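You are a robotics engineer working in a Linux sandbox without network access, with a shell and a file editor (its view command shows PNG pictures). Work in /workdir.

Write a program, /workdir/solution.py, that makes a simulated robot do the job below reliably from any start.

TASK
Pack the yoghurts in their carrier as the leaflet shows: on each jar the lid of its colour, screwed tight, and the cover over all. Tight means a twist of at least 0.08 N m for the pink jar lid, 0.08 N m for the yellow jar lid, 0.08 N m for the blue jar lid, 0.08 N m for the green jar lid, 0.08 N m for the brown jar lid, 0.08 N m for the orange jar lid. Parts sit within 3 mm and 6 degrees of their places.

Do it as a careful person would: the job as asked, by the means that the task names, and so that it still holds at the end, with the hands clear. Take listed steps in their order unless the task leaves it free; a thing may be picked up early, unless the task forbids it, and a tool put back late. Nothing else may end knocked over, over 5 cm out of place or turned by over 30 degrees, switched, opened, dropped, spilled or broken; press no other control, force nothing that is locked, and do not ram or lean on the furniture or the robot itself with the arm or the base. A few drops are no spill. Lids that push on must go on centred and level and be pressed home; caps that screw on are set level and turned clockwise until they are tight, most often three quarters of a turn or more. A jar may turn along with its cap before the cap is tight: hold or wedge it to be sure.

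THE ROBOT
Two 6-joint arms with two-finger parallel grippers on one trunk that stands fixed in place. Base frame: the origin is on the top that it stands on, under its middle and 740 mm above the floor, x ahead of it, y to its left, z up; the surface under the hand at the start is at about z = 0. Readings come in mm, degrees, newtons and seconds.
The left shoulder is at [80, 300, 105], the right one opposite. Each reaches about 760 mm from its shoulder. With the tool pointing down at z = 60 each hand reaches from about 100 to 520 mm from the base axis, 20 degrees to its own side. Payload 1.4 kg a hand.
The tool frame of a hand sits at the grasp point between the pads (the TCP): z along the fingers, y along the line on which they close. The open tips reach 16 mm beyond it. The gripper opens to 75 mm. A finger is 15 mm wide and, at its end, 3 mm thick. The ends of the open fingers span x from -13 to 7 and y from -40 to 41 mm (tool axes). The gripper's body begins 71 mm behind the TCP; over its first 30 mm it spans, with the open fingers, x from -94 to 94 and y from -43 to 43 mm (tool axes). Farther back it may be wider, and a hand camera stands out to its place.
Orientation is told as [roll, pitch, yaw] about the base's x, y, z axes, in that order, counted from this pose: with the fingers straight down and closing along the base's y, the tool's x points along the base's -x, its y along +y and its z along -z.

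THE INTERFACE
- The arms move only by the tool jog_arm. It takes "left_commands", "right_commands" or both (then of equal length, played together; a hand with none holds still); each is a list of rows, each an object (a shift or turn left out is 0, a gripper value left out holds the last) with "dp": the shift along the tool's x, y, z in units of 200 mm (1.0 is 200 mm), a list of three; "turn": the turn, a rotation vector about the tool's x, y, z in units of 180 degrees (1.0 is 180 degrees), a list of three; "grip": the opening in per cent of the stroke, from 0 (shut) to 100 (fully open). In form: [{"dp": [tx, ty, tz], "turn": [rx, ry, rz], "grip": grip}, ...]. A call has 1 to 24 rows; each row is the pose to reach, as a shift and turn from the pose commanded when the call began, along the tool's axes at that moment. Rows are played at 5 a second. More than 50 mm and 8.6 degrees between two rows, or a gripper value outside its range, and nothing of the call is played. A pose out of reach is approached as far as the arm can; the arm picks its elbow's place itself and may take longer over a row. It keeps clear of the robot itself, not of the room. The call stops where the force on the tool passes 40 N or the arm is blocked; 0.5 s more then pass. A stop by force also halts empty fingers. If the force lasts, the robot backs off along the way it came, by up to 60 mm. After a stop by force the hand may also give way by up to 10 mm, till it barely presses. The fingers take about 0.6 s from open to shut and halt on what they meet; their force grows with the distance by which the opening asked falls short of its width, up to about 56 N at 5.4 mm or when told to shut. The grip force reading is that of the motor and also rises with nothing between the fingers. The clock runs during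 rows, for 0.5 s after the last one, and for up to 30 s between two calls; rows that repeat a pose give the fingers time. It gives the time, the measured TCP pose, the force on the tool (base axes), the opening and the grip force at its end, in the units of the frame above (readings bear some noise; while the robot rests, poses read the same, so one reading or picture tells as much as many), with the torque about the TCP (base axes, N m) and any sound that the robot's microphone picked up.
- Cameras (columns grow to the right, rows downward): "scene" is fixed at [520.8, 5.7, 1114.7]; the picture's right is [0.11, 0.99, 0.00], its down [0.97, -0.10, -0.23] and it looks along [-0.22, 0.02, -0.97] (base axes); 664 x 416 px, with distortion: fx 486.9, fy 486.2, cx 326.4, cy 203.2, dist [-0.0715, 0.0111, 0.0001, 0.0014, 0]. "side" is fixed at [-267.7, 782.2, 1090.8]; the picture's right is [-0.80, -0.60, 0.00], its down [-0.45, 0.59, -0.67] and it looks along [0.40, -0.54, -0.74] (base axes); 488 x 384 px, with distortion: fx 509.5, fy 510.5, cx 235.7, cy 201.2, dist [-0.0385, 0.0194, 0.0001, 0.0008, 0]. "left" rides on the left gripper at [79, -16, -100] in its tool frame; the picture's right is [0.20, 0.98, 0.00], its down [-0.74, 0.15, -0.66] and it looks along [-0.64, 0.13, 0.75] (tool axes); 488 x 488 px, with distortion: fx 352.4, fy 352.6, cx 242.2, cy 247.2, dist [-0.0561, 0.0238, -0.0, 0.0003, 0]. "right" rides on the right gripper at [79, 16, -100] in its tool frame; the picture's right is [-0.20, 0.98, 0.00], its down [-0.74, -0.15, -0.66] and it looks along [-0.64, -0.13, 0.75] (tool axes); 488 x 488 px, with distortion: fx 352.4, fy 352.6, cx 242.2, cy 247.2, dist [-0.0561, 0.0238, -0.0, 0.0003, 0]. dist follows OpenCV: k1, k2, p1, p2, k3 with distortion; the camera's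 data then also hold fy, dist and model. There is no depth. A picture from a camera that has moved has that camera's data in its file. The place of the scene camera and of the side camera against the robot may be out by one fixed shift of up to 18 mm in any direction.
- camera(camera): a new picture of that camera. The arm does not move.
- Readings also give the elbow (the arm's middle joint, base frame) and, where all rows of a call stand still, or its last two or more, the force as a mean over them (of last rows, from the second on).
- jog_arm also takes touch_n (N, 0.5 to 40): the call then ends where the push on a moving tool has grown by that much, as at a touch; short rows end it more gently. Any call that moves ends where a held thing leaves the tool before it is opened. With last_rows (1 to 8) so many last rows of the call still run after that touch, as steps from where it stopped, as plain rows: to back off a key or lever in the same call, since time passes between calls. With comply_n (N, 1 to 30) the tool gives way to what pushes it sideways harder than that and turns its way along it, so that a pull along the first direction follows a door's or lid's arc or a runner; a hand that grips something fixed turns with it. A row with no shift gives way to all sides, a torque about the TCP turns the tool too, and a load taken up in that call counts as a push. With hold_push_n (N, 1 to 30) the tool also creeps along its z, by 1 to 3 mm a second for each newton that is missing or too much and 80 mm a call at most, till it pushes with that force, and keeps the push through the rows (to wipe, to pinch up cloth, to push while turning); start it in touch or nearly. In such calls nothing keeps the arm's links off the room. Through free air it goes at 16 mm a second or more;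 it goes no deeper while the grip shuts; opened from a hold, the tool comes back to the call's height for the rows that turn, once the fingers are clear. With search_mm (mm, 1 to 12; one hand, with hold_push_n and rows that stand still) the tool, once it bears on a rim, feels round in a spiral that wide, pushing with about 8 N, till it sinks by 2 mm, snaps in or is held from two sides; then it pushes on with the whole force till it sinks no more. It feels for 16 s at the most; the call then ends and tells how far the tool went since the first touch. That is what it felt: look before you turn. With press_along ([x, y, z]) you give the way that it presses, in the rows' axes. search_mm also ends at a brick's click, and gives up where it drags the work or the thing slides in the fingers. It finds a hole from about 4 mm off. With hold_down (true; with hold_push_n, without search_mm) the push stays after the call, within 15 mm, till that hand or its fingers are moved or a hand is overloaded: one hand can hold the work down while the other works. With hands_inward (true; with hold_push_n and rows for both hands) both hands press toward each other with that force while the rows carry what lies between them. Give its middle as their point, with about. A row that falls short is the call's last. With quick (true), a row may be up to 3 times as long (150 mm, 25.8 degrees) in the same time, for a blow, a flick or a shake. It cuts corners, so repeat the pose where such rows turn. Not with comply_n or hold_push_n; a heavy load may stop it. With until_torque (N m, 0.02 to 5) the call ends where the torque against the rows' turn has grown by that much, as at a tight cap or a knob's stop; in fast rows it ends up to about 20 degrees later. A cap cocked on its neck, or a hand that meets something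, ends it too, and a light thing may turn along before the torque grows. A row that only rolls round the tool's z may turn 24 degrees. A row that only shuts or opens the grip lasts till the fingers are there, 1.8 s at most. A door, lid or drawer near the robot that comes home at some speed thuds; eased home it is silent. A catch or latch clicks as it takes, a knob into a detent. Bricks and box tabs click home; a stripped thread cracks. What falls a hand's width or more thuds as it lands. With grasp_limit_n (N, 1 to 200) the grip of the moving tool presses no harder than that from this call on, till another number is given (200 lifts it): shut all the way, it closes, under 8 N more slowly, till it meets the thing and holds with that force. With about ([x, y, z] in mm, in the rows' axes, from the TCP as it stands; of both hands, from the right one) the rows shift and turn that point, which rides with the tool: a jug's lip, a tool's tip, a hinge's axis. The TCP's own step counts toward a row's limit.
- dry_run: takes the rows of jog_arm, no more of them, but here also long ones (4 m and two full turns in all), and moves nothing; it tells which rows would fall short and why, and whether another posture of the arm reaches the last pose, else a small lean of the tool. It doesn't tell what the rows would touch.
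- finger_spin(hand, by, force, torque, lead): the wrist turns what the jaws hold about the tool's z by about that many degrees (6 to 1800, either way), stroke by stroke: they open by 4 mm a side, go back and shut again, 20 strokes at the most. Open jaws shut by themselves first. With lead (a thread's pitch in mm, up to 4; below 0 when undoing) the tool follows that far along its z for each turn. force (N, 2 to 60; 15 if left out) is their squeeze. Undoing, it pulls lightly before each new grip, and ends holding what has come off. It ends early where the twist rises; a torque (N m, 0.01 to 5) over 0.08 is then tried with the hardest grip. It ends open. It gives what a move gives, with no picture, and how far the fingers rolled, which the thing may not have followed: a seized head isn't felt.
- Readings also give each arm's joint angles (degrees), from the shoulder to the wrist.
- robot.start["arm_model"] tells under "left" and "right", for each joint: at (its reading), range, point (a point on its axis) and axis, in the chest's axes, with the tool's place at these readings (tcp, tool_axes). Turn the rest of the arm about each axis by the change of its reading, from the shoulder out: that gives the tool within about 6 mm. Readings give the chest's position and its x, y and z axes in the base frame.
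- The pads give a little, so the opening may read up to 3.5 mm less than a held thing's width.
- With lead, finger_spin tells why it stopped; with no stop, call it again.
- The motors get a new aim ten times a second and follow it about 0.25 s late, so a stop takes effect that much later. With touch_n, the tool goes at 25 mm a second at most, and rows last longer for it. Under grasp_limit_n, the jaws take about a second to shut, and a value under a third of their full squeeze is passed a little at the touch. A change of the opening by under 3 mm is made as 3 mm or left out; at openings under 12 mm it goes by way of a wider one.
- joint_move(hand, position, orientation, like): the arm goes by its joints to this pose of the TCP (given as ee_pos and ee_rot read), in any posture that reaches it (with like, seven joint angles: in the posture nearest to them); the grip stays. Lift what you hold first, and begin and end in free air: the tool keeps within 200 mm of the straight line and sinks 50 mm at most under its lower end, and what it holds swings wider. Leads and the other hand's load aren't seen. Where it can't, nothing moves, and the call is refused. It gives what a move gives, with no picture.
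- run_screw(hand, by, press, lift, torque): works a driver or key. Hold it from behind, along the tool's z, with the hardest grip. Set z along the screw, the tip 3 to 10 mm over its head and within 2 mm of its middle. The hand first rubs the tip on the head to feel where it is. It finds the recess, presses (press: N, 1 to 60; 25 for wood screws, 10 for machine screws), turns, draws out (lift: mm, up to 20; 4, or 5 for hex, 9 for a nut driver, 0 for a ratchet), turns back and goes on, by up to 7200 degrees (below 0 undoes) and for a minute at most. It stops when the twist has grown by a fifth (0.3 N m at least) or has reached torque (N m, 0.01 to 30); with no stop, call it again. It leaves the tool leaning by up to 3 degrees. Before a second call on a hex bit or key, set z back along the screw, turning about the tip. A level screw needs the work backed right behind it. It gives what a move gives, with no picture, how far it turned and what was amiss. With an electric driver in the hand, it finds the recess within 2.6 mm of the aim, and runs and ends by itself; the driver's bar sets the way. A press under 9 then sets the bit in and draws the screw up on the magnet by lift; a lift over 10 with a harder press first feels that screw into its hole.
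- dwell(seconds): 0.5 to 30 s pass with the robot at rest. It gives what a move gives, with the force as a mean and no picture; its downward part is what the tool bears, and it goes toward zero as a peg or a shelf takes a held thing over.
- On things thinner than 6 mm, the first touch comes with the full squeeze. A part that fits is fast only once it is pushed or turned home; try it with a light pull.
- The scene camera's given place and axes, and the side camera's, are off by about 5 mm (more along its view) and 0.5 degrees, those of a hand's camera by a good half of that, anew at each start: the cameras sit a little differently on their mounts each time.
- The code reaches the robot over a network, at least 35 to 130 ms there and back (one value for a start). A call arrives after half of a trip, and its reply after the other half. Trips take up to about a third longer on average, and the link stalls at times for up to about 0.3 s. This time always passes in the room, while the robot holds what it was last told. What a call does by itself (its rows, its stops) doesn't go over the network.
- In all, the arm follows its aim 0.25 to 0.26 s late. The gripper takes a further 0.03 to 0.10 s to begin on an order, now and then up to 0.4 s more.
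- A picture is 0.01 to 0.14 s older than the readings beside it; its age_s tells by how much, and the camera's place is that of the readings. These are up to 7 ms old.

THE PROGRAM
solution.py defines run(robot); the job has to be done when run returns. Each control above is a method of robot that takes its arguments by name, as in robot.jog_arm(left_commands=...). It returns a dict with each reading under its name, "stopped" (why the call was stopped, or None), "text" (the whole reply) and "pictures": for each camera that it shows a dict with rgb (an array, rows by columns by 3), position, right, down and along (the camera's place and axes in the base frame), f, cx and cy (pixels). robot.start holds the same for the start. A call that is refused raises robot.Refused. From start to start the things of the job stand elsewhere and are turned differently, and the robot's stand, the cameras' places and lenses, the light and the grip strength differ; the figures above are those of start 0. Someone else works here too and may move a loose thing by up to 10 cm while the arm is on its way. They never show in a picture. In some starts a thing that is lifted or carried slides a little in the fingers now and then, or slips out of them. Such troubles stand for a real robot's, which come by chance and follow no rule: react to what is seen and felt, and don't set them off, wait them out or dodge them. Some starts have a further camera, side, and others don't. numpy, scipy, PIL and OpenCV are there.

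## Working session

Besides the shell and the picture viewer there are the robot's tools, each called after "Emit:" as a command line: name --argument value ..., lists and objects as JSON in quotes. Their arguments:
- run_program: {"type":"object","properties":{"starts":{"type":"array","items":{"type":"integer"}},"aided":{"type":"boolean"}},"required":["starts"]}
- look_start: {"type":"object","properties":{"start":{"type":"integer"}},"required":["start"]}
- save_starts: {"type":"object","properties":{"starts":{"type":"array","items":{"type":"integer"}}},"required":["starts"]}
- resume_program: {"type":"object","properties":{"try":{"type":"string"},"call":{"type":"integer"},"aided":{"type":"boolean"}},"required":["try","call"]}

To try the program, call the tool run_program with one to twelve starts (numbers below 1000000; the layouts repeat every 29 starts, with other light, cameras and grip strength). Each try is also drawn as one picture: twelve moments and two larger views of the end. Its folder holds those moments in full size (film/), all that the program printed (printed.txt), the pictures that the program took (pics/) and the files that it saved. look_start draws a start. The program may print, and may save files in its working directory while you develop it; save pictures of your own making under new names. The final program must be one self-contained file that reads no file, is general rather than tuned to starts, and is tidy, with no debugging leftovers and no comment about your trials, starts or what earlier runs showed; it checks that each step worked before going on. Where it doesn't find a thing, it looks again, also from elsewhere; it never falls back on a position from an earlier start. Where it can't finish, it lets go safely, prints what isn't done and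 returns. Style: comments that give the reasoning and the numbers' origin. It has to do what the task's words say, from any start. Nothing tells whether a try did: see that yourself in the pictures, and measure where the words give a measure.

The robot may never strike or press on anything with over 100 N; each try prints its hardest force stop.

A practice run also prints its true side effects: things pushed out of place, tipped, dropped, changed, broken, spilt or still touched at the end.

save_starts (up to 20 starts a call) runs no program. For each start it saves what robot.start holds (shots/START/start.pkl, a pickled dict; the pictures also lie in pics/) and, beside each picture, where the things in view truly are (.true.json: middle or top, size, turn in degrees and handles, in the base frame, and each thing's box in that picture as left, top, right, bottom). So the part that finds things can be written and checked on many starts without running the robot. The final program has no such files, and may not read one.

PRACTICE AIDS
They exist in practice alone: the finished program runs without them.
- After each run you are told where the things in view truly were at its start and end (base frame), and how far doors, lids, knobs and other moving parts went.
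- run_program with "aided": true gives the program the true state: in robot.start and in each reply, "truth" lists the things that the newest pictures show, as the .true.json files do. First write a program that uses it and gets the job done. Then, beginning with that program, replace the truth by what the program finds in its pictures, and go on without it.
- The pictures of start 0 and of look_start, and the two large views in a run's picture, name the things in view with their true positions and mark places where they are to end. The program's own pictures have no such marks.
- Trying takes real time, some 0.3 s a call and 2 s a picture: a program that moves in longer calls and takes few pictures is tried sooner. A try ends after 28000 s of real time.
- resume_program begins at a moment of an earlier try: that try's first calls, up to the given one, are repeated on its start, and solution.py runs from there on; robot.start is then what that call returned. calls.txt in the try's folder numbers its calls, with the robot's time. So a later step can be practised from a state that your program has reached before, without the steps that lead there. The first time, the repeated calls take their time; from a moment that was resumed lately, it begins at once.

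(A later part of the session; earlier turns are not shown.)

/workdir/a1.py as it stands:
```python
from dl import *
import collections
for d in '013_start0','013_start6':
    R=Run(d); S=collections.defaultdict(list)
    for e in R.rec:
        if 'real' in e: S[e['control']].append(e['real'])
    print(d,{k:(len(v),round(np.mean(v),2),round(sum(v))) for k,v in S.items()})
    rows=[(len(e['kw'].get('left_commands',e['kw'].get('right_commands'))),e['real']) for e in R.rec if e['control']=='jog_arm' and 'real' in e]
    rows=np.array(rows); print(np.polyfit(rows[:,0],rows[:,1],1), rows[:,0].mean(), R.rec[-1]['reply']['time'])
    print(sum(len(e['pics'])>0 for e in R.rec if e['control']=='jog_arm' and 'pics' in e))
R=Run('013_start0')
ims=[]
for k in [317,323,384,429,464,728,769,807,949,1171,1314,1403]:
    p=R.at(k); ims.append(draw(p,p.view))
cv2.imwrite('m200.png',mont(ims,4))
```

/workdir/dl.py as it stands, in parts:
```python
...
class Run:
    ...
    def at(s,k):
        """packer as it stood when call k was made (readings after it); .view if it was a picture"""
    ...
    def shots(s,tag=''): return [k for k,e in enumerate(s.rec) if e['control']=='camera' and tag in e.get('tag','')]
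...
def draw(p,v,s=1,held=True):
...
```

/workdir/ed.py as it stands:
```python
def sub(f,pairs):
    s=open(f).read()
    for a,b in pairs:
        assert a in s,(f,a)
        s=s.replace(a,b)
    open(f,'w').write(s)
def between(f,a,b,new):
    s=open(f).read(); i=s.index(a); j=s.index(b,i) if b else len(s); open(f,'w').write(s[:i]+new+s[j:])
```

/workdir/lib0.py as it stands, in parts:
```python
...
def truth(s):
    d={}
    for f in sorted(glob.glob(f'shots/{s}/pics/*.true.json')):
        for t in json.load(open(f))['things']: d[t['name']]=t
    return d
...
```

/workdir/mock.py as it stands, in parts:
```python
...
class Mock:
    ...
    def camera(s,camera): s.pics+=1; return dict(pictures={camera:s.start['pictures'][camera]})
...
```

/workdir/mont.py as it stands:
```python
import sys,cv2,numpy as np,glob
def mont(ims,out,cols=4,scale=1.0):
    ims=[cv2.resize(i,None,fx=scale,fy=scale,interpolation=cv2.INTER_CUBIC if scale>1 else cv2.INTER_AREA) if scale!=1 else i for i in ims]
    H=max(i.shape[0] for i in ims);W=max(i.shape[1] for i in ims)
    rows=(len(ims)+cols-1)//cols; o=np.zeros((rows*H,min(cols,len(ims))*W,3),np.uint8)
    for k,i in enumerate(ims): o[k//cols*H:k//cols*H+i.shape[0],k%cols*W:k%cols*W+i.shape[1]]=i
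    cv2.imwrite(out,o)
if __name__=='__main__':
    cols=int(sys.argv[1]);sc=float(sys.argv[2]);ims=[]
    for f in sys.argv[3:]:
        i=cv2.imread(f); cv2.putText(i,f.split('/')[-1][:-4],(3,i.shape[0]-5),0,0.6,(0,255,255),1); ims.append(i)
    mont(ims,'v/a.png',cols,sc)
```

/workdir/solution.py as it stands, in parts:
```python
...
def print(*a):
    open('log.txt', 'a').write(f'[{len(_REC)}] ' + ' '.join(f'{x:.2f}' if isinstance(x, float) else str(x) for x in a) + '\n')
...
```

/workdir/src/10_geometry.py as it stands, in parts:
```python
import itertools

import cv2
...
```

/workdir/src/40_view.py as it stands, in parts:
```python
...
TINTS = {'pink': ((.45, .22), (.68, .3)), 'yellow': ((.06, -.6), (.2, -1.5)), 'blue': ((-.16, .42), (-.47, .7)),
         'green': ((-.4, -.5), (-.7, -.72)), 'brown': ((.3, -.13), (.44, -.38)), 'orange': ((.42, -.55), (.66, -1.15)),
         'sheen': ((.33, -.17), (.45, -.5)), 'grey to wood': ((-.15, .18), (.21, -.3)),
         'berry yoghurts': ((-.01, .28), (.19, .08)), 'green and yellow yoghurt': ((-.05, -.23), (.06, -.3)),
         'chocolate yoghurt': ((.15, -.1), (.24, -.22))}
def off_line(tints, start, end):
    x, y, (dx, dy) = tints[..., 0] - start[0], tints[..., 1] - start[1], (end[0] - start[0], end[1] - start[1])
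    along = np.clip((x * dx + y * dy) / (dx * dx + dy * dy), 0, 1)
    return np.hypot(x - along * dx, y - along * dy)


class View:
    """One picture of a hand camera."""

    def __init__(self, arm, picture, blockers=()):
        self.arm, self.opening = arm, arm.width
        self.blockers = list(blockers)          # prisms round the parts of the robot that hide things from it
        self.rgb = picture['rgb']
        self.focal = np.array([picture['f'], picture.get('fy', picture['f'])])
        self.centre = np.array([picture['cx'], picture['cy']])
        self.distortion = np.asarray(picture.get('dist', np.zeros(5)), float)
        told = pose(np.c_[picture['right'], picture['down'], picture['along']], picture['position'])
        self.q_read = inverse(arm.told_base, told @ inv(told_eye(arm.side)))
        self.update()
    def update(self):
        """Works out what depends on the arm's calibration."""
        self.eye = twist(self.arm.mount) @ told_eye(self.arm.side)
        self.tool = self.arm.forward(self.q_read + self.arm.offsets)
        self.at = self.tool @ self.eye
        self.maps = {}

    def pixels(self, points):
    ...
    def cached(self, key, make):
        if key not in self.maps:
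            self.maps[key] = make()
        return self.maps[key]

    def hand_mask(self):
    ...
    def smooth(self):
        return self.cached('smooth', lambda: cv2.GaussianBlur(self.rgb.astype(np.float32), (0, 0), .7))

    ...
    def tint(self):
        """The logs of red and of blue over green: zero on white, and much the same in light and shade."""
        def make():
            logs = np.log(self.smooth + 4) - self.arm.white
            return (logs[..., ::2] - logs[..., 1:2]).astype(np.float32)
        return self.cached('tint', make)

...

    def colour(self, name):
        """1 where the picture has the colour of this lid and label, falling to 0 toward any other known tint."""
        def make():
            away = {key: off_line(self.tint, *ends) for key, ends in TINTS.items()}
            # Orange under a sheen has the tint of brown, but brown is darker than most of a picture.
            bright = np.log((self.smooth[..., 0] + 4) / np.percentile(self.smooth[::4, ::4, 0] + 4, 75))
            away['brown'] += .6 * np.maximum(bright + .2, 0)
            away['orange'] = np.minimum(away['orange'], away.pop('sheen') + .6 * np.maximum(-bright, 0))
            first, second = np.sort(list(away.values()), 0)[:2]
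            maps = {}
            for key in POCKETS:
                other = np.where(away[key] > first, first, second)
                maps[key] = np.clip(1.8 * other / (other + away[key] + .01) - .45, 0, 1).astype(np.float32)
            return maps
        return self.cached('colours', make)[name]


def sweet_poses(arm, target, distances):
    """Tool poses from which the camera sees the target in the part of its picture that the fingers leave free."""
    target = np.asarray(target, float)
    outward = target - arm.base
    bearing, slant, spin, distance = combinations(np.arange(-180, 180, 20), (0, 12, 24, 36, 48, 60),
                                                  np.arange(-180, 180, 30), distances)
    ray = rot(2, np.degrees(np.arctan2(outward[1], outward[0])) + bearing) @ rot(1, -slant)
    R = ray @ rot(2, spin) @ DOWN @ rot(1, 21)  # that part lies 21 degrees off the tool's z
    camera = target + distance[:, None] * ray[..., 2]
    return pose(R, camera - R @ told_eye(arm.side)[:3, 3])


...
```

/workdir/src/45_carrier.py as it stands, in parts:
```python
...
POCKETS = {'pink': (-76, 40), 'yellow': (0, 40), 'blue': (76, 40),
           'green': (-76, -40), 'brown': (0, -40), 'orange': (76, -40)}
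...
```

```bash
cd /workdir; sed -i "s/cv2.imwrite('m200.png',mont(ims,4))/mont(ims,'m200.png',4)/" a1.py; python3 a1.py >/dev/null; cut -c1-150 runs/013_start12/log.txt | grep -v "look_at_work" | awk '{k=$0; sub(/^\[[0-9]*\] /,"",k); if(k!=p) print; p=k}' | grep -v "locate ->\|take ->" | head -150; tail -5 runs/013_start12/log.txt; ls runs/013_start12/.link | wc -l
```

```text
[70] find ['cover', 'pink jar', 'yellow jar']
[70] survey -> 
   carrier [358.  26.  30.] tilt 1 err [-4. -0. -0.] truetilt 0
   cover [468. 324.  52.] tilt 1 err [-3.  1. -4.] truetilt 0
   pink jar [298. 258.  50.] tilt 0 err [-4.  0. -0.] truetilt 0 doubted
   yellow jar [ 428. -235.   50.] tilt 1 err [-1.  0.  0.] truetilt 0
   blue jar [167. 169.  40.] tilt 1 err [-4. -1.  2.] truetilt 0
   green jar [ 433. -404.   43.] tilt 20 err [ 1. -1.  1.] truetilt 17
   brown jar [175. 368.  46.] tilt 18 err [-3. -3.  2.] truetilt 17 doubted
   orange jar [ 442. -151.   49.] tilt 1 err [-2. -1. -1.] truetilt 0
   pink lid [ 532. -246.   19.] tilt 1 err [-2. -3. -1.] truetilt 0
   yellow lid [ 294. -249.   23.] tilt 1 err [-3. -1.  3.] truetilt 0
   blue lid [177.  85.  17.] tilt 16 err [-6. -0.  2.] truetilt 17
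   green lid [489. -69.  19.] tilt 1 err [-4.  1. -1.] truetilt 0
   brown lid [ 359. -366.   22.] tilt 0 err [-1. -1.  2.] truetilt 0
   orange lid [ 159. -183.   11.] tilt 0 err [-6. -2.  3.] truetilt 0
[70] pack ==== pink jar real 173 cpu 28 mem 569
[78] find ['brown jar']
[102] the brown jar was not found
[104] take left pitch -15 h 16
[129] the pink jar is not down in its pocket
[132] there is no way to take the pink jar
[134] there is no way to take the pink jar
[136] there is no way to take the pink jar
[138] there is no way to take the pink jar
[140] there is no way to take the pink jar
[142] there is no way to take the pink jar
[144] there is no way to take the pink jar
[146] there is no way to take the pink jar
[148] there is no way to take the pink jar
[150] there is no way to take the pink jar
[152] there is no way to take the pink jar
[154] there is no way to take the pink jar
[156] there is no way to take the pink jar
[158] there is no way to take the pink jar
[158] pack -> False true off seat [-1.   0.   0.5] yaw 1.0 tilt 0
[158] pack ==== yellow jar real 365 cpu 42 mem 569
[161] take right pitch -15 h 16
[192] pack -> True true off seat [0.  0.  0.5] yaw 0.0 tilt 0
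[192] pack ==== blue jar real 435 cpu 44 mem 569
[194] take right pitch -45 h 16
[208] the carrier is not where it was
[225] set_down [ 390.  -230.    49.5] tilt 0
[237] take right pitch -30 h 16
[273] pack -> True true off seat [0.  1.  0.5] yaw 0.0 tilt 0
[273] pack ==== green jar real 652 cpu 54 mem 569
[275] take right pitch -75 h 16
[286] set_down [115. -55.  25.] tilt 90
[300] take left pitch 120 h 4
[313] set_down [290. 295.  37.] tilt 90
[326] take left pitch -60 h 16
[342] the carrier is not where it was
[364] set_down [315.  370.   49.5] tilt 0
[376] take left pitch 0 h 16
[390] the carrier is not where it was
[405] set_down [315.  370.   49.5] tilt 0
[419] take left pitch -15 h 16
[458] the green jar is not down in its pocket
[465] there is no way to take the green jar
[467] there is no way to take the green jar
[469] there is no way to take the green jar
[471] there is no way to take the green jar
[473] there is no way to take the green jar
[473] pack -> False true off seat [-1.   1.   0.5] yaw 0.0 tilt 180
[473] pack ==== brown jar real 1200 cpu 81 mem 569
[477] find ['brown jar']
[489] take left pitch 15 h 4
[491] the brown jar is not where it was
[496] find ['brown jar']
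[525] the brown jar was not found
[529] find ['brown jar']
[559] the brown jar was not found
[563] find ['brown jar']
[573] take left pitch 30 h 4
[575] the brown jar is not where it was
[580] find ['brown jar']
[650] the brown jar was not found
[655] find ['brown jar']
[669] take left pitch 15 h 4
[671] the brown jar is not where it was
[676] find ['brown jar']
[752] the brown jar was not found
[755] take left pitch 30 h 16
[757] the brown jar is not where it was
[761] find ['brown jar']
[786] the brown jar was not found
[791] find ['brown jar']
[817] the brown jar was not found
[820] take left pitch 15 h 4
[822] the brown jar is not where it was
[827] find ['brown jar']
[844] take left pitch 30 h 4
[846] the brown jar is not where it was
[851] find ['brown jar']
[871] find ['brown jar']
[929] take left pitch 15 h 16
[931] the brown jar is not where it was
[936] find ['brown jar']
[952] find ['brown jar']
[962] take left pitch 15 h 4
[964] the brown jar is not where it was
[969] find ['brown jar']
[996] the brown jar was not found
[1000] find ['brown jar']
[1010] take left pitch 15 h 4
[1012] the brown jar is not where it was
[1013] pack -> False true off seat [-345.  -144.   -11.5] yaw -41.0 tilt 17
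[1013] pack ==== orange jar real 2655 cpu 212 mem 660
[1017] find ['brown jar']
[1042] the brown jar was not found
[1045] take right pitch -45 h 16
[1074] pack -> True true off seat [ 0.  -0.   0.5] yaw -1.0 tilt 0
[1074] pack ==== pink lid real 2833 cpu 224 mem 660
[1076] take right pitch -40 h 11
[1089] the carrier is not where it was
[1098] there is no place for the pink lid
[1098] pack -> False true off seat [ 401. -198.  113.] yaw 34.0 tilt 4
[1098] pack ==== yellow lid real 2936 cpu 237 mem 660
[1100] take right pitch -30 h 12
[1136]    height 3.35
[1137]    turned 112.27 None 1.56 [-0.06, 0.12, 0.07] [-2.0, -3.4, -0.2]
[1142]    lid on jar [-0.2  0.6  3.7  0.9 -0.2  0. ] 0.84
[1146]    height -0.33
[1147]    turned 119.42 None -1.15 [0.01, -0.04, 0.08] [-4.0, -4.9, 0.3]
[1152]    lid on jar [-0.2  0.1  2.7  0.9  0.2  0. ] 0.84
[1156]    height 0.76
[1157]    turned 119.41 None 0.19 [-0.03, 0.0, 0.1] [-4.8, -5.7, 0.9]
[1162]    lid on jar [-0.1  0.2  1.4  0.8  0.1 -0. ] 0.81
[1166]    height -3.36
[1167]    turned 53.68 stopped in row 8 (right hand): the torque grew by the amount asked; the commanded pose is now the measured one -3.41 [0.02, 0.0
[1173]    lid on jar [-0.3  0.1  0.4  0.9  0.   0. ] 0.85
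[1176]    height 1.48
[1177]    turned 50.14 stopped in row 8 (right hand): the torque grew by the amount asked; the commanded pose is now the measured one 1.26 [0.06, -0.0
[1180] pack -> True true off seat [0. 0. 0.] yaw -18.0 tilt 0
[1180] pack ==== blue lid real 3211 cpu 244 mem 660
[1183] take right pitch -20 h 12
[1197] the carrier is not where it was
[1225]    height 3.06
[1226]    turned 119.56 None 1.90 [-0.11, 0.09, 0.07] [2.3, 1.2, 3.7]
[1231] the carrier is not where it was
[1237] take right pitch -20 h 12
[1250] the carrier is not where it was
[1265] set_down [ 415. -180.   20.] tilt 0
[1269] the right hand met something on its way
[1270] there is no place for the blue lid
[1271] pack -> False true off seat [101.  29.  46.] yaw 20.0 tilt 27
[1271] pack ==== green lid real 3524 cpu 268 mem 660
[1274] take right pitch -20 h 12
[1289] the carrier is not where it was
[1304] set_down [115. -55.   8.] tilt 0
  File "solution.py", line 1577, in move
    raise Trouble(f'the {arm.name} arm has no free way')
<run_path>.Trouble: the right arm has no free way

[1306] END real 5572 cpu 2169
2614
```

View /workdir/m200.png

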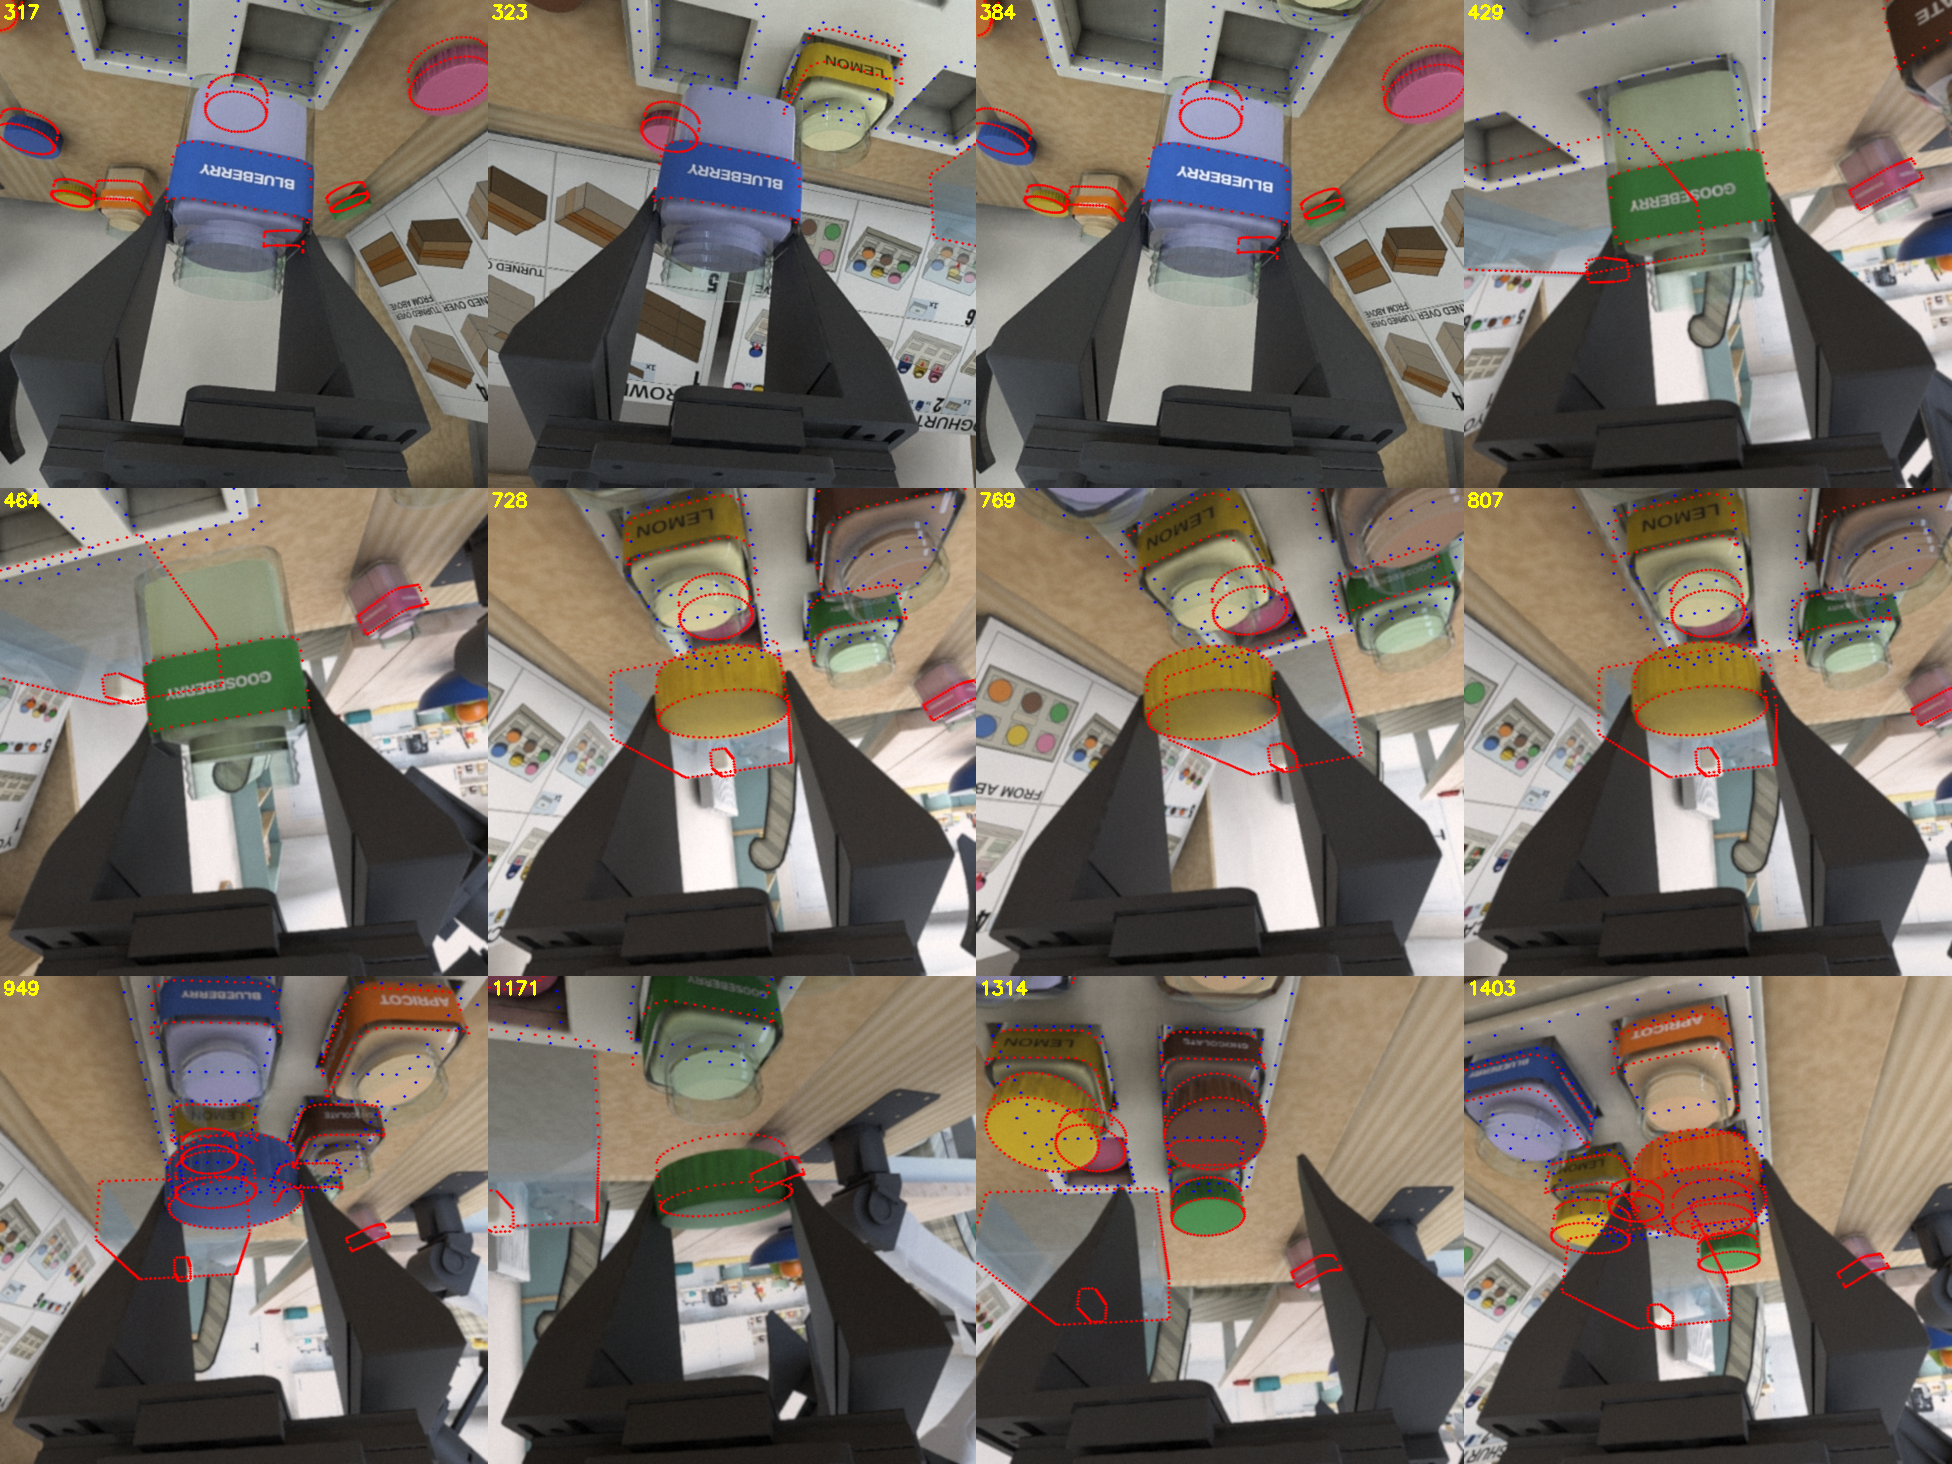

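```bash
cd /workdir; for d in runs/01[12]_*; do echo $d $(stat -c %y $d/solution.py | cut -c12-19) $(stat -c %y $d/log.txt 2>/dev/null| cut -c12-19) $(stat -c %y $d/calls.txt| cut -c12-19) $(tail -1 $d/log.txt) $(wc -l < $d/calls.txt); done; nproc; free -m; df -h /workdir | tail -1; du -sh runs shots; cat > a2.py <<'E'
from dl import *
for d in '013_start0','013_start6':
    R=Run(d); t=0; L=[]
    for k,e in enumerate(R.rec):
        if 'reply' in e and 'time' in e['reply']:
            if e['control']=='jog_arm': L.append((k,e['reply']['time']-t,e['real'],len(e['kw'].get('left_commands',e['kw'].get('right_commands')))))
            t=e['reply']['time']
    L=np.array(L)
    for part in np.array_split(L,12): print(int(part[0,0]),'sim',part[:,1].sum().round(),'real',part[:,2].sum().round(),'rows',part[:,3].sum(),'calls',len(part), 'ratio %.2f'%(part[:,2].sum()/(part[:,3].sum()*.2+.5*len(part))))
E
python3 a2.py
```

```text
runs/011_start15 01:00:10 01:02:53 00:00:00 real 161.46802139282227 cpu 4.934883667 92
runs/011_start19 01:00:09 01:02:44 00:00:00 real 153.22285270690918 cpu 4.61704399 86
runs/011_start23 01:00:11 01:02:50 00:00:00 real 157.80546593666077 cpu 4.54956891 92
runs/012_start11 01:09:11 01:13:20 00:00:00 real 248.0400493144989 cpu 24.410561102 99
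runs/012_start13 01:08:07 01:12:26 00:00:00 real 258.10523319244385 cpu 14.593364215 99
runs/012_start14 01:08:07 01:12:04 00:00:00 real 236.26303887367249 cpu 14.204550382 87
runs/012_start17 01:09:19 01:12:47 00:00:00 real 206.99906945228577 cpu 15.980163932 86
runs/012_start22 01:08:12 01:13:05 00:00:00 real 291.6538157463074 cpu 23.593046182 115
runs/012_start25 01:08:08 01:12:25 00:00:00 real 255.9003984928131 cpu 13.616132466 99
runs/012_start27 01:09:22 01:13:42 00:00:00 real 257.99187994003296 cpu 26.135272181 102
runs/012_start9 01:09:22 01:13:26 00:00:00 real 242.50767159461975 cpu 9.512701796 103
2
               total        used        free      shared  buff/cache   available
Mem:            3984         359        3143          13         711        3625
Swap:              0           0           0
/dev/vda        252G  3.0G   79G   4% /
1.4G	runs
162M	shots
2 sim 328.0 real 279.0 rows 1042.0 calls 91 ratio 1.10
171 sim 312.0 real 301.0 rows 1102.0 calls 91 ratio 1.13
312 sim 271.0 real 344.0 rows 910.0 calls 91 ratio 1.51
443 sim 232.0 real 296.0 rows 753.0 calls 91 ratio 1.51
567 sim 280.0 real 327.0 rows 798.0 calls 91 ratio 1.59
708 sim 294.0 real 478.0 rows 969.0 calls 91 ratio 2.00
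837 sim 224.0 real 363.0 rows 711.0 calls 91 ratio 1.93
954 sim 277.0 real 427.0 rows 947.0 calls 91 ratio 1.82
1081 sim 286.0 real 323.0 rows 929.0 calls 91 ratio 1.40
1224 sim 225.0 real 294.0 rows 705.0 calls 91 ratio 1.57
1341 sim 248.0 real 288.0 rows 843.0 calls 90 ratio 1.35
1460 sim 202.0 real 234.0 rows 638.0 calls 90 ratio 1.36
2 sim 205.0 real 221.0 rows 632.0 calls 62 ratio 1.40
106 sim 144.0 real 162.0 rows 444.0 calls 62 ratio 1.35
191 sim 158.0 real 244.0 rows 527.0 calls 61 ratio 1.79
273 sim 154.0 real 208.0 rows 483.0 calls 61 ratio 1.64
359 sim 166.0 real 224.0 rows 557.0 calls 61 ratio 1.58
442 sim 159.0 real 201.0 rows 503.0 calls 61 ratio 1.53
528 sim 169.0 real 230.0 rows 519.0 calls 61 ratio 1.71
611 sim 196.0 real 320.0 rows 656.0 calls 61 ratio 1.98
698 sim 178.0 real 310.0 rows 578.0 calls 61 ratio 2.12
782 sim 170.0 real 284.0 rows 533.0 calls 61 ratio 2.07
868 sim 187.0 real 293.0 rows 562.0 calls 61 ratio 2.05
958 sim 174.0 real 291.0 rows 541.0 calls 61 ratio 2.10
```

```bash
cd /workdir; ls runs/013_start0/pics | head -8; cat mock.py; cat build.sh; ls dev; python3 - <<'E'
from dl import *
R=Run('013_start0')
p=R.at(1570)
for n in ['yellow jar lid','pink yoghurt jar','yoghurt carrier','carrier cover']: print(p.truth[n])
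print(R.rec[1568-1]['reply']['text'])
print(R.rec[0]['reply'].keys())
E
```

```text
000_left.json
000_left.png
000_right.json
000_right.png
000_scene.json
000_scene.png
000_side.json
000_side.png
"""kinematic mock: vision replaced by belief; checks planner and control flow"""
from dl import *
import json,traceback
class Mock:
    class Refused(Exception): pass
    def __init__(s,start):
        s.start=start; s.r={k:v for k,v in start.items() if k!='pictures'}; s.n=0; s.rows=0; s.pics=0
        s.cmd={h:pose(Rotation.from_euler('xyz',s.r[h+'_ee_rot'],degrees=True).as_matrix()@DOWN,s.r[h+'_ee_pos']) for h in('left','right')}; s.turned=0
    def out(s,stop=None):
        s.n+=1
        for h,M in s.cmd.items(): s.r[h+'_ee_pos']=M[:3,3].copy(); s.r[h+'_ee_rot']=Rotation.from_matrix(M[:3,:3]@DOWN).as_euler('xyz',degrees=True)
        return dict(s.r,stopped=stop,text='')
    def jog_arm(s,left_commands=None,right_commands=None,**k):
        h='left' if left_commands else 'right'; rows=left_commands or right_commands; assert 1<=len(rows)<=24; M0=s.cmd[h]; last=np.eye(4); s.rows+=len(rows)
        for r in rows:
            D=twist(np.r_[200*np.array(r.get('dp',[0,0,0])),180*np.array(r.get('turn',[0,0,0]))]); d=untwist(inv(last)@D); last=D
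            if norm(d[:3])>50 or norm(d[3:])>8.6: raise s.Refused(f'row too long {d}')
            s.cmd[h]=M0@D
            if 'grip' in r: s.r[h+'_gripper_width']=r['grip']*.75 or s.width
            if 'until_torque' in k:
                s.turned+=7.5
                if s.turned>450: return s.out('torque')
        return s.out()
    def joint_move(s,**k): return s.out()
    def camera(s,camera): s.pics+=1; return dict(pictures={camera:s.start['pictures'][camera]})
def shut(self,arm,thing,grasp):
    self.link.robot.width={'jar':49.9,'lid':47.6,'cover':(16 if abs(grasp[1,1])>.7 else 59)}[thing.kind]; return _shut(self,arm,thing,grasp)
_shut=Packer.shut_on; Packer.shut_on=shut
for n in('track','track_carrier','track_held'): setattr(Packer,n,lambda *a,**k:True)
Packer.notice=lambda *a:None
import dl; dl.refit=lambda t,at,*a,**k:(at,1.); dl.find_pot=lambda t,p,v:(1,t.at); Packer.locate=lambda *a,**k:[]; dl.best_views=lambda v,*a:v; dl.fit_cover=lambda at,*a,**k:(1,at); dl.print=lambda *a:(a[0].startswith('   ') if isinstance(a[0],str) else 0) or LOG.append('' if any(str(a[0])[-9:] in x for x in LOG) else f'[{str(a[0])[-28:]}]')
def layout(n):
    start=pickle.load(open(f'shots/{n}/start.pkl','rb')); T={}
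    for f in glob.glob(f'shots/{n}/pics/*.true.json'):
        j=json.load(open(f)); T.update({t['name']:t for t in (j if isinstance(j,list) else j['things'])})
    p=Packer(Mock(start)); room=p.room; P=lambda t:pose(rot(2,t['yaw']),t['centre'])
    room.board=pose(rot(2,wrap(T['jar board']['yaw'],90)),T['jar board']['centre']) if 'jar board' in T else shift(322,-24,6); room.wall=shift(y=room.board[1,3]-462)
    room.leaflets=[shift(T[k]['centre'][0]-96,T[k]['centre'][1]) if k in T else shift(room.board[0,3]+235,room.board[1,3]+y) for k,y in(('carton leaflet',-220),('yoghurt leaflet',220))]
    known=pickle.load(open('poses.pkl','rb')).get(n%29,{}) if os.path.exists('poses.pkl') else {}
    for t in room.things:
        x=T.get({'jar':f'{t.colour} yoghurt jar','lid':f'{t.colour} jar lid','cover':'carrier cover','carrier':'yoghurt carrier'}[t.kind])
        if t.name in known: t.at=known[t.name]
        elif x:
            t.at=P(x)
            if x['tilt']>4:
                c=np.array(x['centre'])-room.board[:3,3]; az=(0 if c[0]>0 else 180) if abs(c[0])-170>abs(c[1])-400 else 90*np.sign(c[1])
                t.at=pose(rot(2,az)@rot(1,x['tilt']),x['centre'])
    y=heading(p.carrier.at); p.carrier.at=p.carrier.at@turn(2,wrap(y+70,180)-70-y)
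    return p
def say(name,f):
    g=getattr(Packer,name)
    def h(self,*a,**k): LOG.append(f(self,*a)); return g(self,*a,**k)
    setattr(Packer,name,h)
LOG=[]
say('take',lambda s,arm,t,g,v:f'{arm.name[0]}{np.degrees(np.arctan2(g[2,0],-g[2,2])):.0f}')
say('set_down',lambda s,arm,at:f'>({at[0,3]:.0f},{at[1,3]:.0f},t{tilt(at):.0f})')
if __name__=='__main__':
  for n in map(int,sys.argv[1:]):
    p=layout(n); t0=time.time(); p.wake(); out=[]
    for t in (*p.jars.values(),*p.lids.values(),*([p.cover] if hasattr(p,'lower_cover') else [])):
        if t.at is None: out.append(t.name+' ?'); continue
        p.link.robot.turned=0; LOG.clear(); at=t.at; ok=p.pack(t); out.append((t.colour or 'C')[:2]+':'+''.join(LOG)+('' if ok else f' FAIL {at[:3,3].round()} {tilt(at):.0f}'))
    r=p.link.robot; print(n,' '.join(out),f'| {time.time()-t0:.0f}s',flush=True)
#!/bin/bash
# usage: build.sh            -> the plain program;  build.sh dev/a.py dev/b.py -> with practice hooks appended
cd /workdir; cat src/*.py "$@" > solution.py; python3 -m py_compile solution.py && wc -l solution.py
rec.py
{'name': 'yellow jar lid', 'centre': [402.0, 27.0, 88.0], 'size': [48.0, 48.0, 16.0], 'yaw': -100.0, 'tilt': 0, 'foot_top_z': [80.0, 96.0]}
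{'name': 'pink yoghurt jar', 'centre': [168.0, 323.0, 43.0], 'size': [50.0, 50.0, 75.0], 'yaw': 52.0, 'tilt': 13, 'foot_top_z': [-2.0, 87.0]}
{'name': 'yoghurt carrier', 'centre': [362.0, 26.0, 30.0], 'size': [236.0, 164.0, 36.0], 'yaw': -90.0, 'tilt': 0, 'foot_top_z': [12.0, 48.0]}
{'name': 'carrier cover', 'centre': [442.0, 298.0, 56.0], 'size': [232.0, 160.0, 88.0], 'yaw': -90.0, 'tilt': 0, 'foot_top_z': [12.0, 100.0]}
time: 3178.3
left_ee_pos: [186.6, 300.7, 214.8]
left_ee_rot: [1.4, -43.4, -2.0]
left_ft_force: [-0.5, 1.7, 0.1]
left_wrist_torque: [0.01, 0.0, -0.07]
left_gripper_width: 74.9
left_grasp_force: 0.1
left_joint angles: [0.5, -55.5, 0.0, 118.4, 73.7, 90.4, -1.1]
left_elbow: [-138.1, 301.7, 255.1]
right_ee_pos: [321.5, -50.6, 104.1]
right_ee_rot: [-1.3, -9.5, 93.5]
right_ft_force: [-2.9, -1.0, 0.6]
right_wrist_torque: [-0.03, -0.06, -0.1]
right_gripper_width: 47.2
right_grasp_force: 12.5
right_joint angles: [45.9, 19.3, 0.0, 85.7, 67.6, 83.9, -47.1]
right_elbow: [135.1, -223.2, 354.0]
right joints allow a turn about the tool's z of: [170.0, -70.0]
chest position: [0.2, -0.0, 105.1]
chest axes: [[1.0, 0.0, 0.0], [0.0, 1.0, 0.0], [0.0, 0.0, 1.0]]
stopped in row 3 (right hand): the torque grew by the amount asked; the commanded pose is now the measured one
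dict_keys(['stopped', 'text', 'time', 'left_ee_pos', 'left_ee_rot', 'left_ft_force', 'left_wrist_torque', 'left_gripper_width', 'left_grasp_force', 'left_joint angles', 'left_elbow', 'right_ee_pos', 'right_ee_rot', 'right_ft_force', 'right_wrist_torque', 'right_gripper_width', 'right_grasp_force', 'right_joint angles', 'right_elbow', 'chest position', 'chest axes', 'truth'])
```

```bash
cd /workdir; cp -r src src_v1; cat ed.py; python3 - <<'E'
from ed import *
sub('src/10_geometry.py',[("import itertools\n","import collections\nimport itertools\n")])
sub('src/40_view.py',[
('''    """One picture of a hand camera."""
''','''    """One picture of a hand camera."""

    recent = collections.OrderedDict()          # images made from pictures; keeping all would fill the memory
'''),
('''        self.maps = {}
''','''        self.stamp, self.colours = object(), None
'''),
('''        if key not in self.maps:
            self.maps[key] = make()
        return self.maps[key]
''','''        key = self.stamp, key
        View.recent[key] = image = View.recent.pop(key) if key in View.recent else make()
        if len(View.recent) > 45:
            View.recent.popitem(last=False)
        return image
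'''),
])
between('src/40_view.py','    def colour(self, name):','def sweet_poses','''    def sort_colours(self):
        away = {key: off_line(self.tint, *ends) for key, ends in TINTS.items()}
        # Orange under a sheen has the tint of brown, but brown is darker than most of a picture.
        bright = np.log((self.smooth[..., 0] + 4) / np.float32(np.percentile(self.smooth[::4, ::4, 0] + 4, 75)))
        away['brown'] += .6 * np.maximum(bright + .2, 0)
        away['orange'] = np.minimum(away['orange'], away.pop('sheen') + .6 * np.maximum(-bright, 0))
        first = second = np.full_like(bright, np.inf)
        for values in away.values():
            first, second = np.minimum(first, values), np.minimum(second, np.maximum(first, values))
        for key in POCKETS:
            other = np.where(away[key] > first, first, second)
            yield key, (255 * np.clip(1.8 * other / (other + away[key] + .01) - .45, 0, 1)).astype(np.uint8)

    def colour(self, name):
        """1 where the picture has the colour of this lid and label, falling to 0 toward any other known tint."""
        self.colours = self.colours or dict(self.sort_colours())
        return self.cached(name, lambda: self.colours[name] / np.float32(255))


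''')
E
sed -n 95,135p src/40_view.py
```

```text
def sub(f,pairs):
    s=open(f).read()
    for a,b in pairs:
        assert a in s,(f,a)
        s=s.replace(a,b)
    open(f,'w').write(s)
def between(f,a,b,new):
    s=open(f).read(); i=s.index(a); j=s.index(b,i) if b else len(s); open(f,'w').write(s[:i]+new+s[j:])
            seen = self.pixels(carry(inv(self.eye), corners))
            hull = cv2.convexHull(np.round(seen).astype(np.int32))
            cv2.fillConvexPoly(mask, hull, 0)
            cv2.polylines(mask, [hull], True, 0, 5 if self.arm.mount.any() else 24)
        return mask.astype(np.float32)

    @property
    def free(self):
        return self.cached('free', self.hand_mask)

    @property
    def smooth(self):
        return self.cached('smooth', lambda: cv2.GaussianBlur(self.rgb.astype(np.float32), (0, 0), .7))

    @property
    def lightness(self):
        """High on white things only, whatever the exposure: the log of the weakest colour."""
        return self.cached('lightness', lambda: np.log(self.smooth.min(2) + 20))

    @property
    def tint(self):
        """The logs of red and of blue over green: zero on white, and much the same in light and shade."""
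        def make():
            logs = np.log(self.smooth + 4) - self.arm.white
            return (logs[..., ::2] - logs[..., 1:2]).astype(np.float32)
        return self.cached('tint', make)

    @property
    def blueness(self):
        return self.cached('blueness', lambda: self.tint[..., 1] - self.tint[..., 0])

    def sort_colours(self):
        away = {key: off_line(self.tint, *ends) for key, ends in TINTS.items()}
        # Orange under a sheen has the tint of brown, but brown is darker than most of a picture.
        bright = np.log((self.smooth[..., 0] + 4) / np.float32(np.percentile(self.smooth[::4, ::4, 0] + 4, 75)))
        away['brown'] += .6 * np.maximum(bright + .2, 0)
        away['orange'] = np.minimum(away['orange'], away.pop('sheen') + .6 * np.maximum(-bright, 0))
        first = second = np.full_like(bright, np.inf)
        for values in away.values():
            first, second = np.minimum(first, values), np.minimum(second, np.maximum(first, values))
        for key in POCKETS:
```

```bash
cd /workdir; awk -F'[][]' '$2>=104 && $2<=132 || $2>=273 && $2<=345' runs/013_start12/log.txt | cut -c1-180 | uniq; cat > a3.py <<'E'
from dl import *
R=Run('013_start12')
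S=R.shots()
ks=[k for k in S if 74<=k<=80]+[k for k in S if 486<=k<=497]+[k for k in S if k in(128,285,297,299,312,323,325)]
print(ks)
ims=[]
for k in ks[:16]:
    p=R.at(k); ims.append(draw(p,p.view))
mont(ims,'m201.png',4)
E
python3 a3.py
```

```text
   pink jar [298. 258.  50.] tilt 0 err [-4.  0. -0.] truetilt 0 doubted
[104] locate -> 1 views pink jar [298. 257.  49.] tilt 0 err [-4. -1. -1.] truetilt 0
[104] take left pitch -15 h 16
[114] take -> w 49.9 pitch -16 h 17 grip [ 3.6  0.  16.1] pink jar [289. 250.  95.] tilt 3 err [-1.  0. -1.] truetilt 1
[116] look_at_work -> off seat [-15.5 -26.9  97.5] tilt 3.9 grip [ 3.5  0.  16.5] pitch -16 h 17 | true off seat [-16.  -29.   97.5] yaw 0.0 tilt 4
[118] look_at_work -> off seat [-1.3 -3.4 37.4] tilt 1.0 grip [ 3.5  0.1 16.7] pitch -16 h 17 | true off seat [-2.  -5.  38.5] yaw 0.0 tilt 1
[123] look_at_work -> off seat [ 0.1 -0.6 39.3] tilt 0.2 grip [ 3.5  0.1 16.7] pitch -16 h 17 | true off seat [-1.  -3.  40.5] yaw 1.0 tilt 1
[129] the pink jar is not down in its pocket
[132] locate -> 1 views pink jar [402. 100.  52.] tilt 0 err [-0. -3. -4.] truetilt 0
[132] there is no way to take the pink jar
[273] pack -> True true off seat [0.  1.  0.5] yaw 0.0 tilt 0
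[273] pack ==== green jar real 652 cpu 54 mem 569
[275] locate -> 1 views green jar [ 430. -406.   44.] tilt 20 err [-2. -3.  2.] truetilt 17
[275] take right pitch -75 h 16
[286] take -> w 49.6 pitch -74 h 18 grip [17.5 -0.1  5.2] green jar [ 425. -371.   71.] tilt 16 err [-3. -2.  2.] truetilt 18
[286] set_down [115. -55.  25.] tilt 90
[300] locate -> 2 views green jar [124. -50.  28.] tilt 89 err [5. 3. 3.] truetilt 90
[300] take left pitch 120 h 4
[313] take -> w 49.9 pitch 120 h 7 grip [-3.8  0.2 -6.8] green jar [146. -37.  68.] tilt 90 err [9. 4. 6.] truetilt 89
[313] set_down [290. 295.  37.] tilt 90
[326] locate -> 2 views green jar [291. 295.  34.] tilt 90 err [-2. 10. -3.] truetilt 90
[326] take left pitch -60 h 16
[338] take -> w 49.9 pitch -60 h 14 grip [13.4 -0.   4.7] green jar [286. 273.  79.] tilt 89 err [-3. 10. -1.] truetilt 91
[340] look_at_work -> off seat [ -8.2 -29.5  92.4] tilt 4.5 grip [13.1  0.1  4.7] pitch -59 h 14 | true off seat [-12.  -32.  100.5] yaw 1.0 tilt 175
[342] the carrier is not where it was
[75, 77, 79, 488, 490, 493, 495, 497, 128, 285, 297, 299, 312, 323, 325]
```

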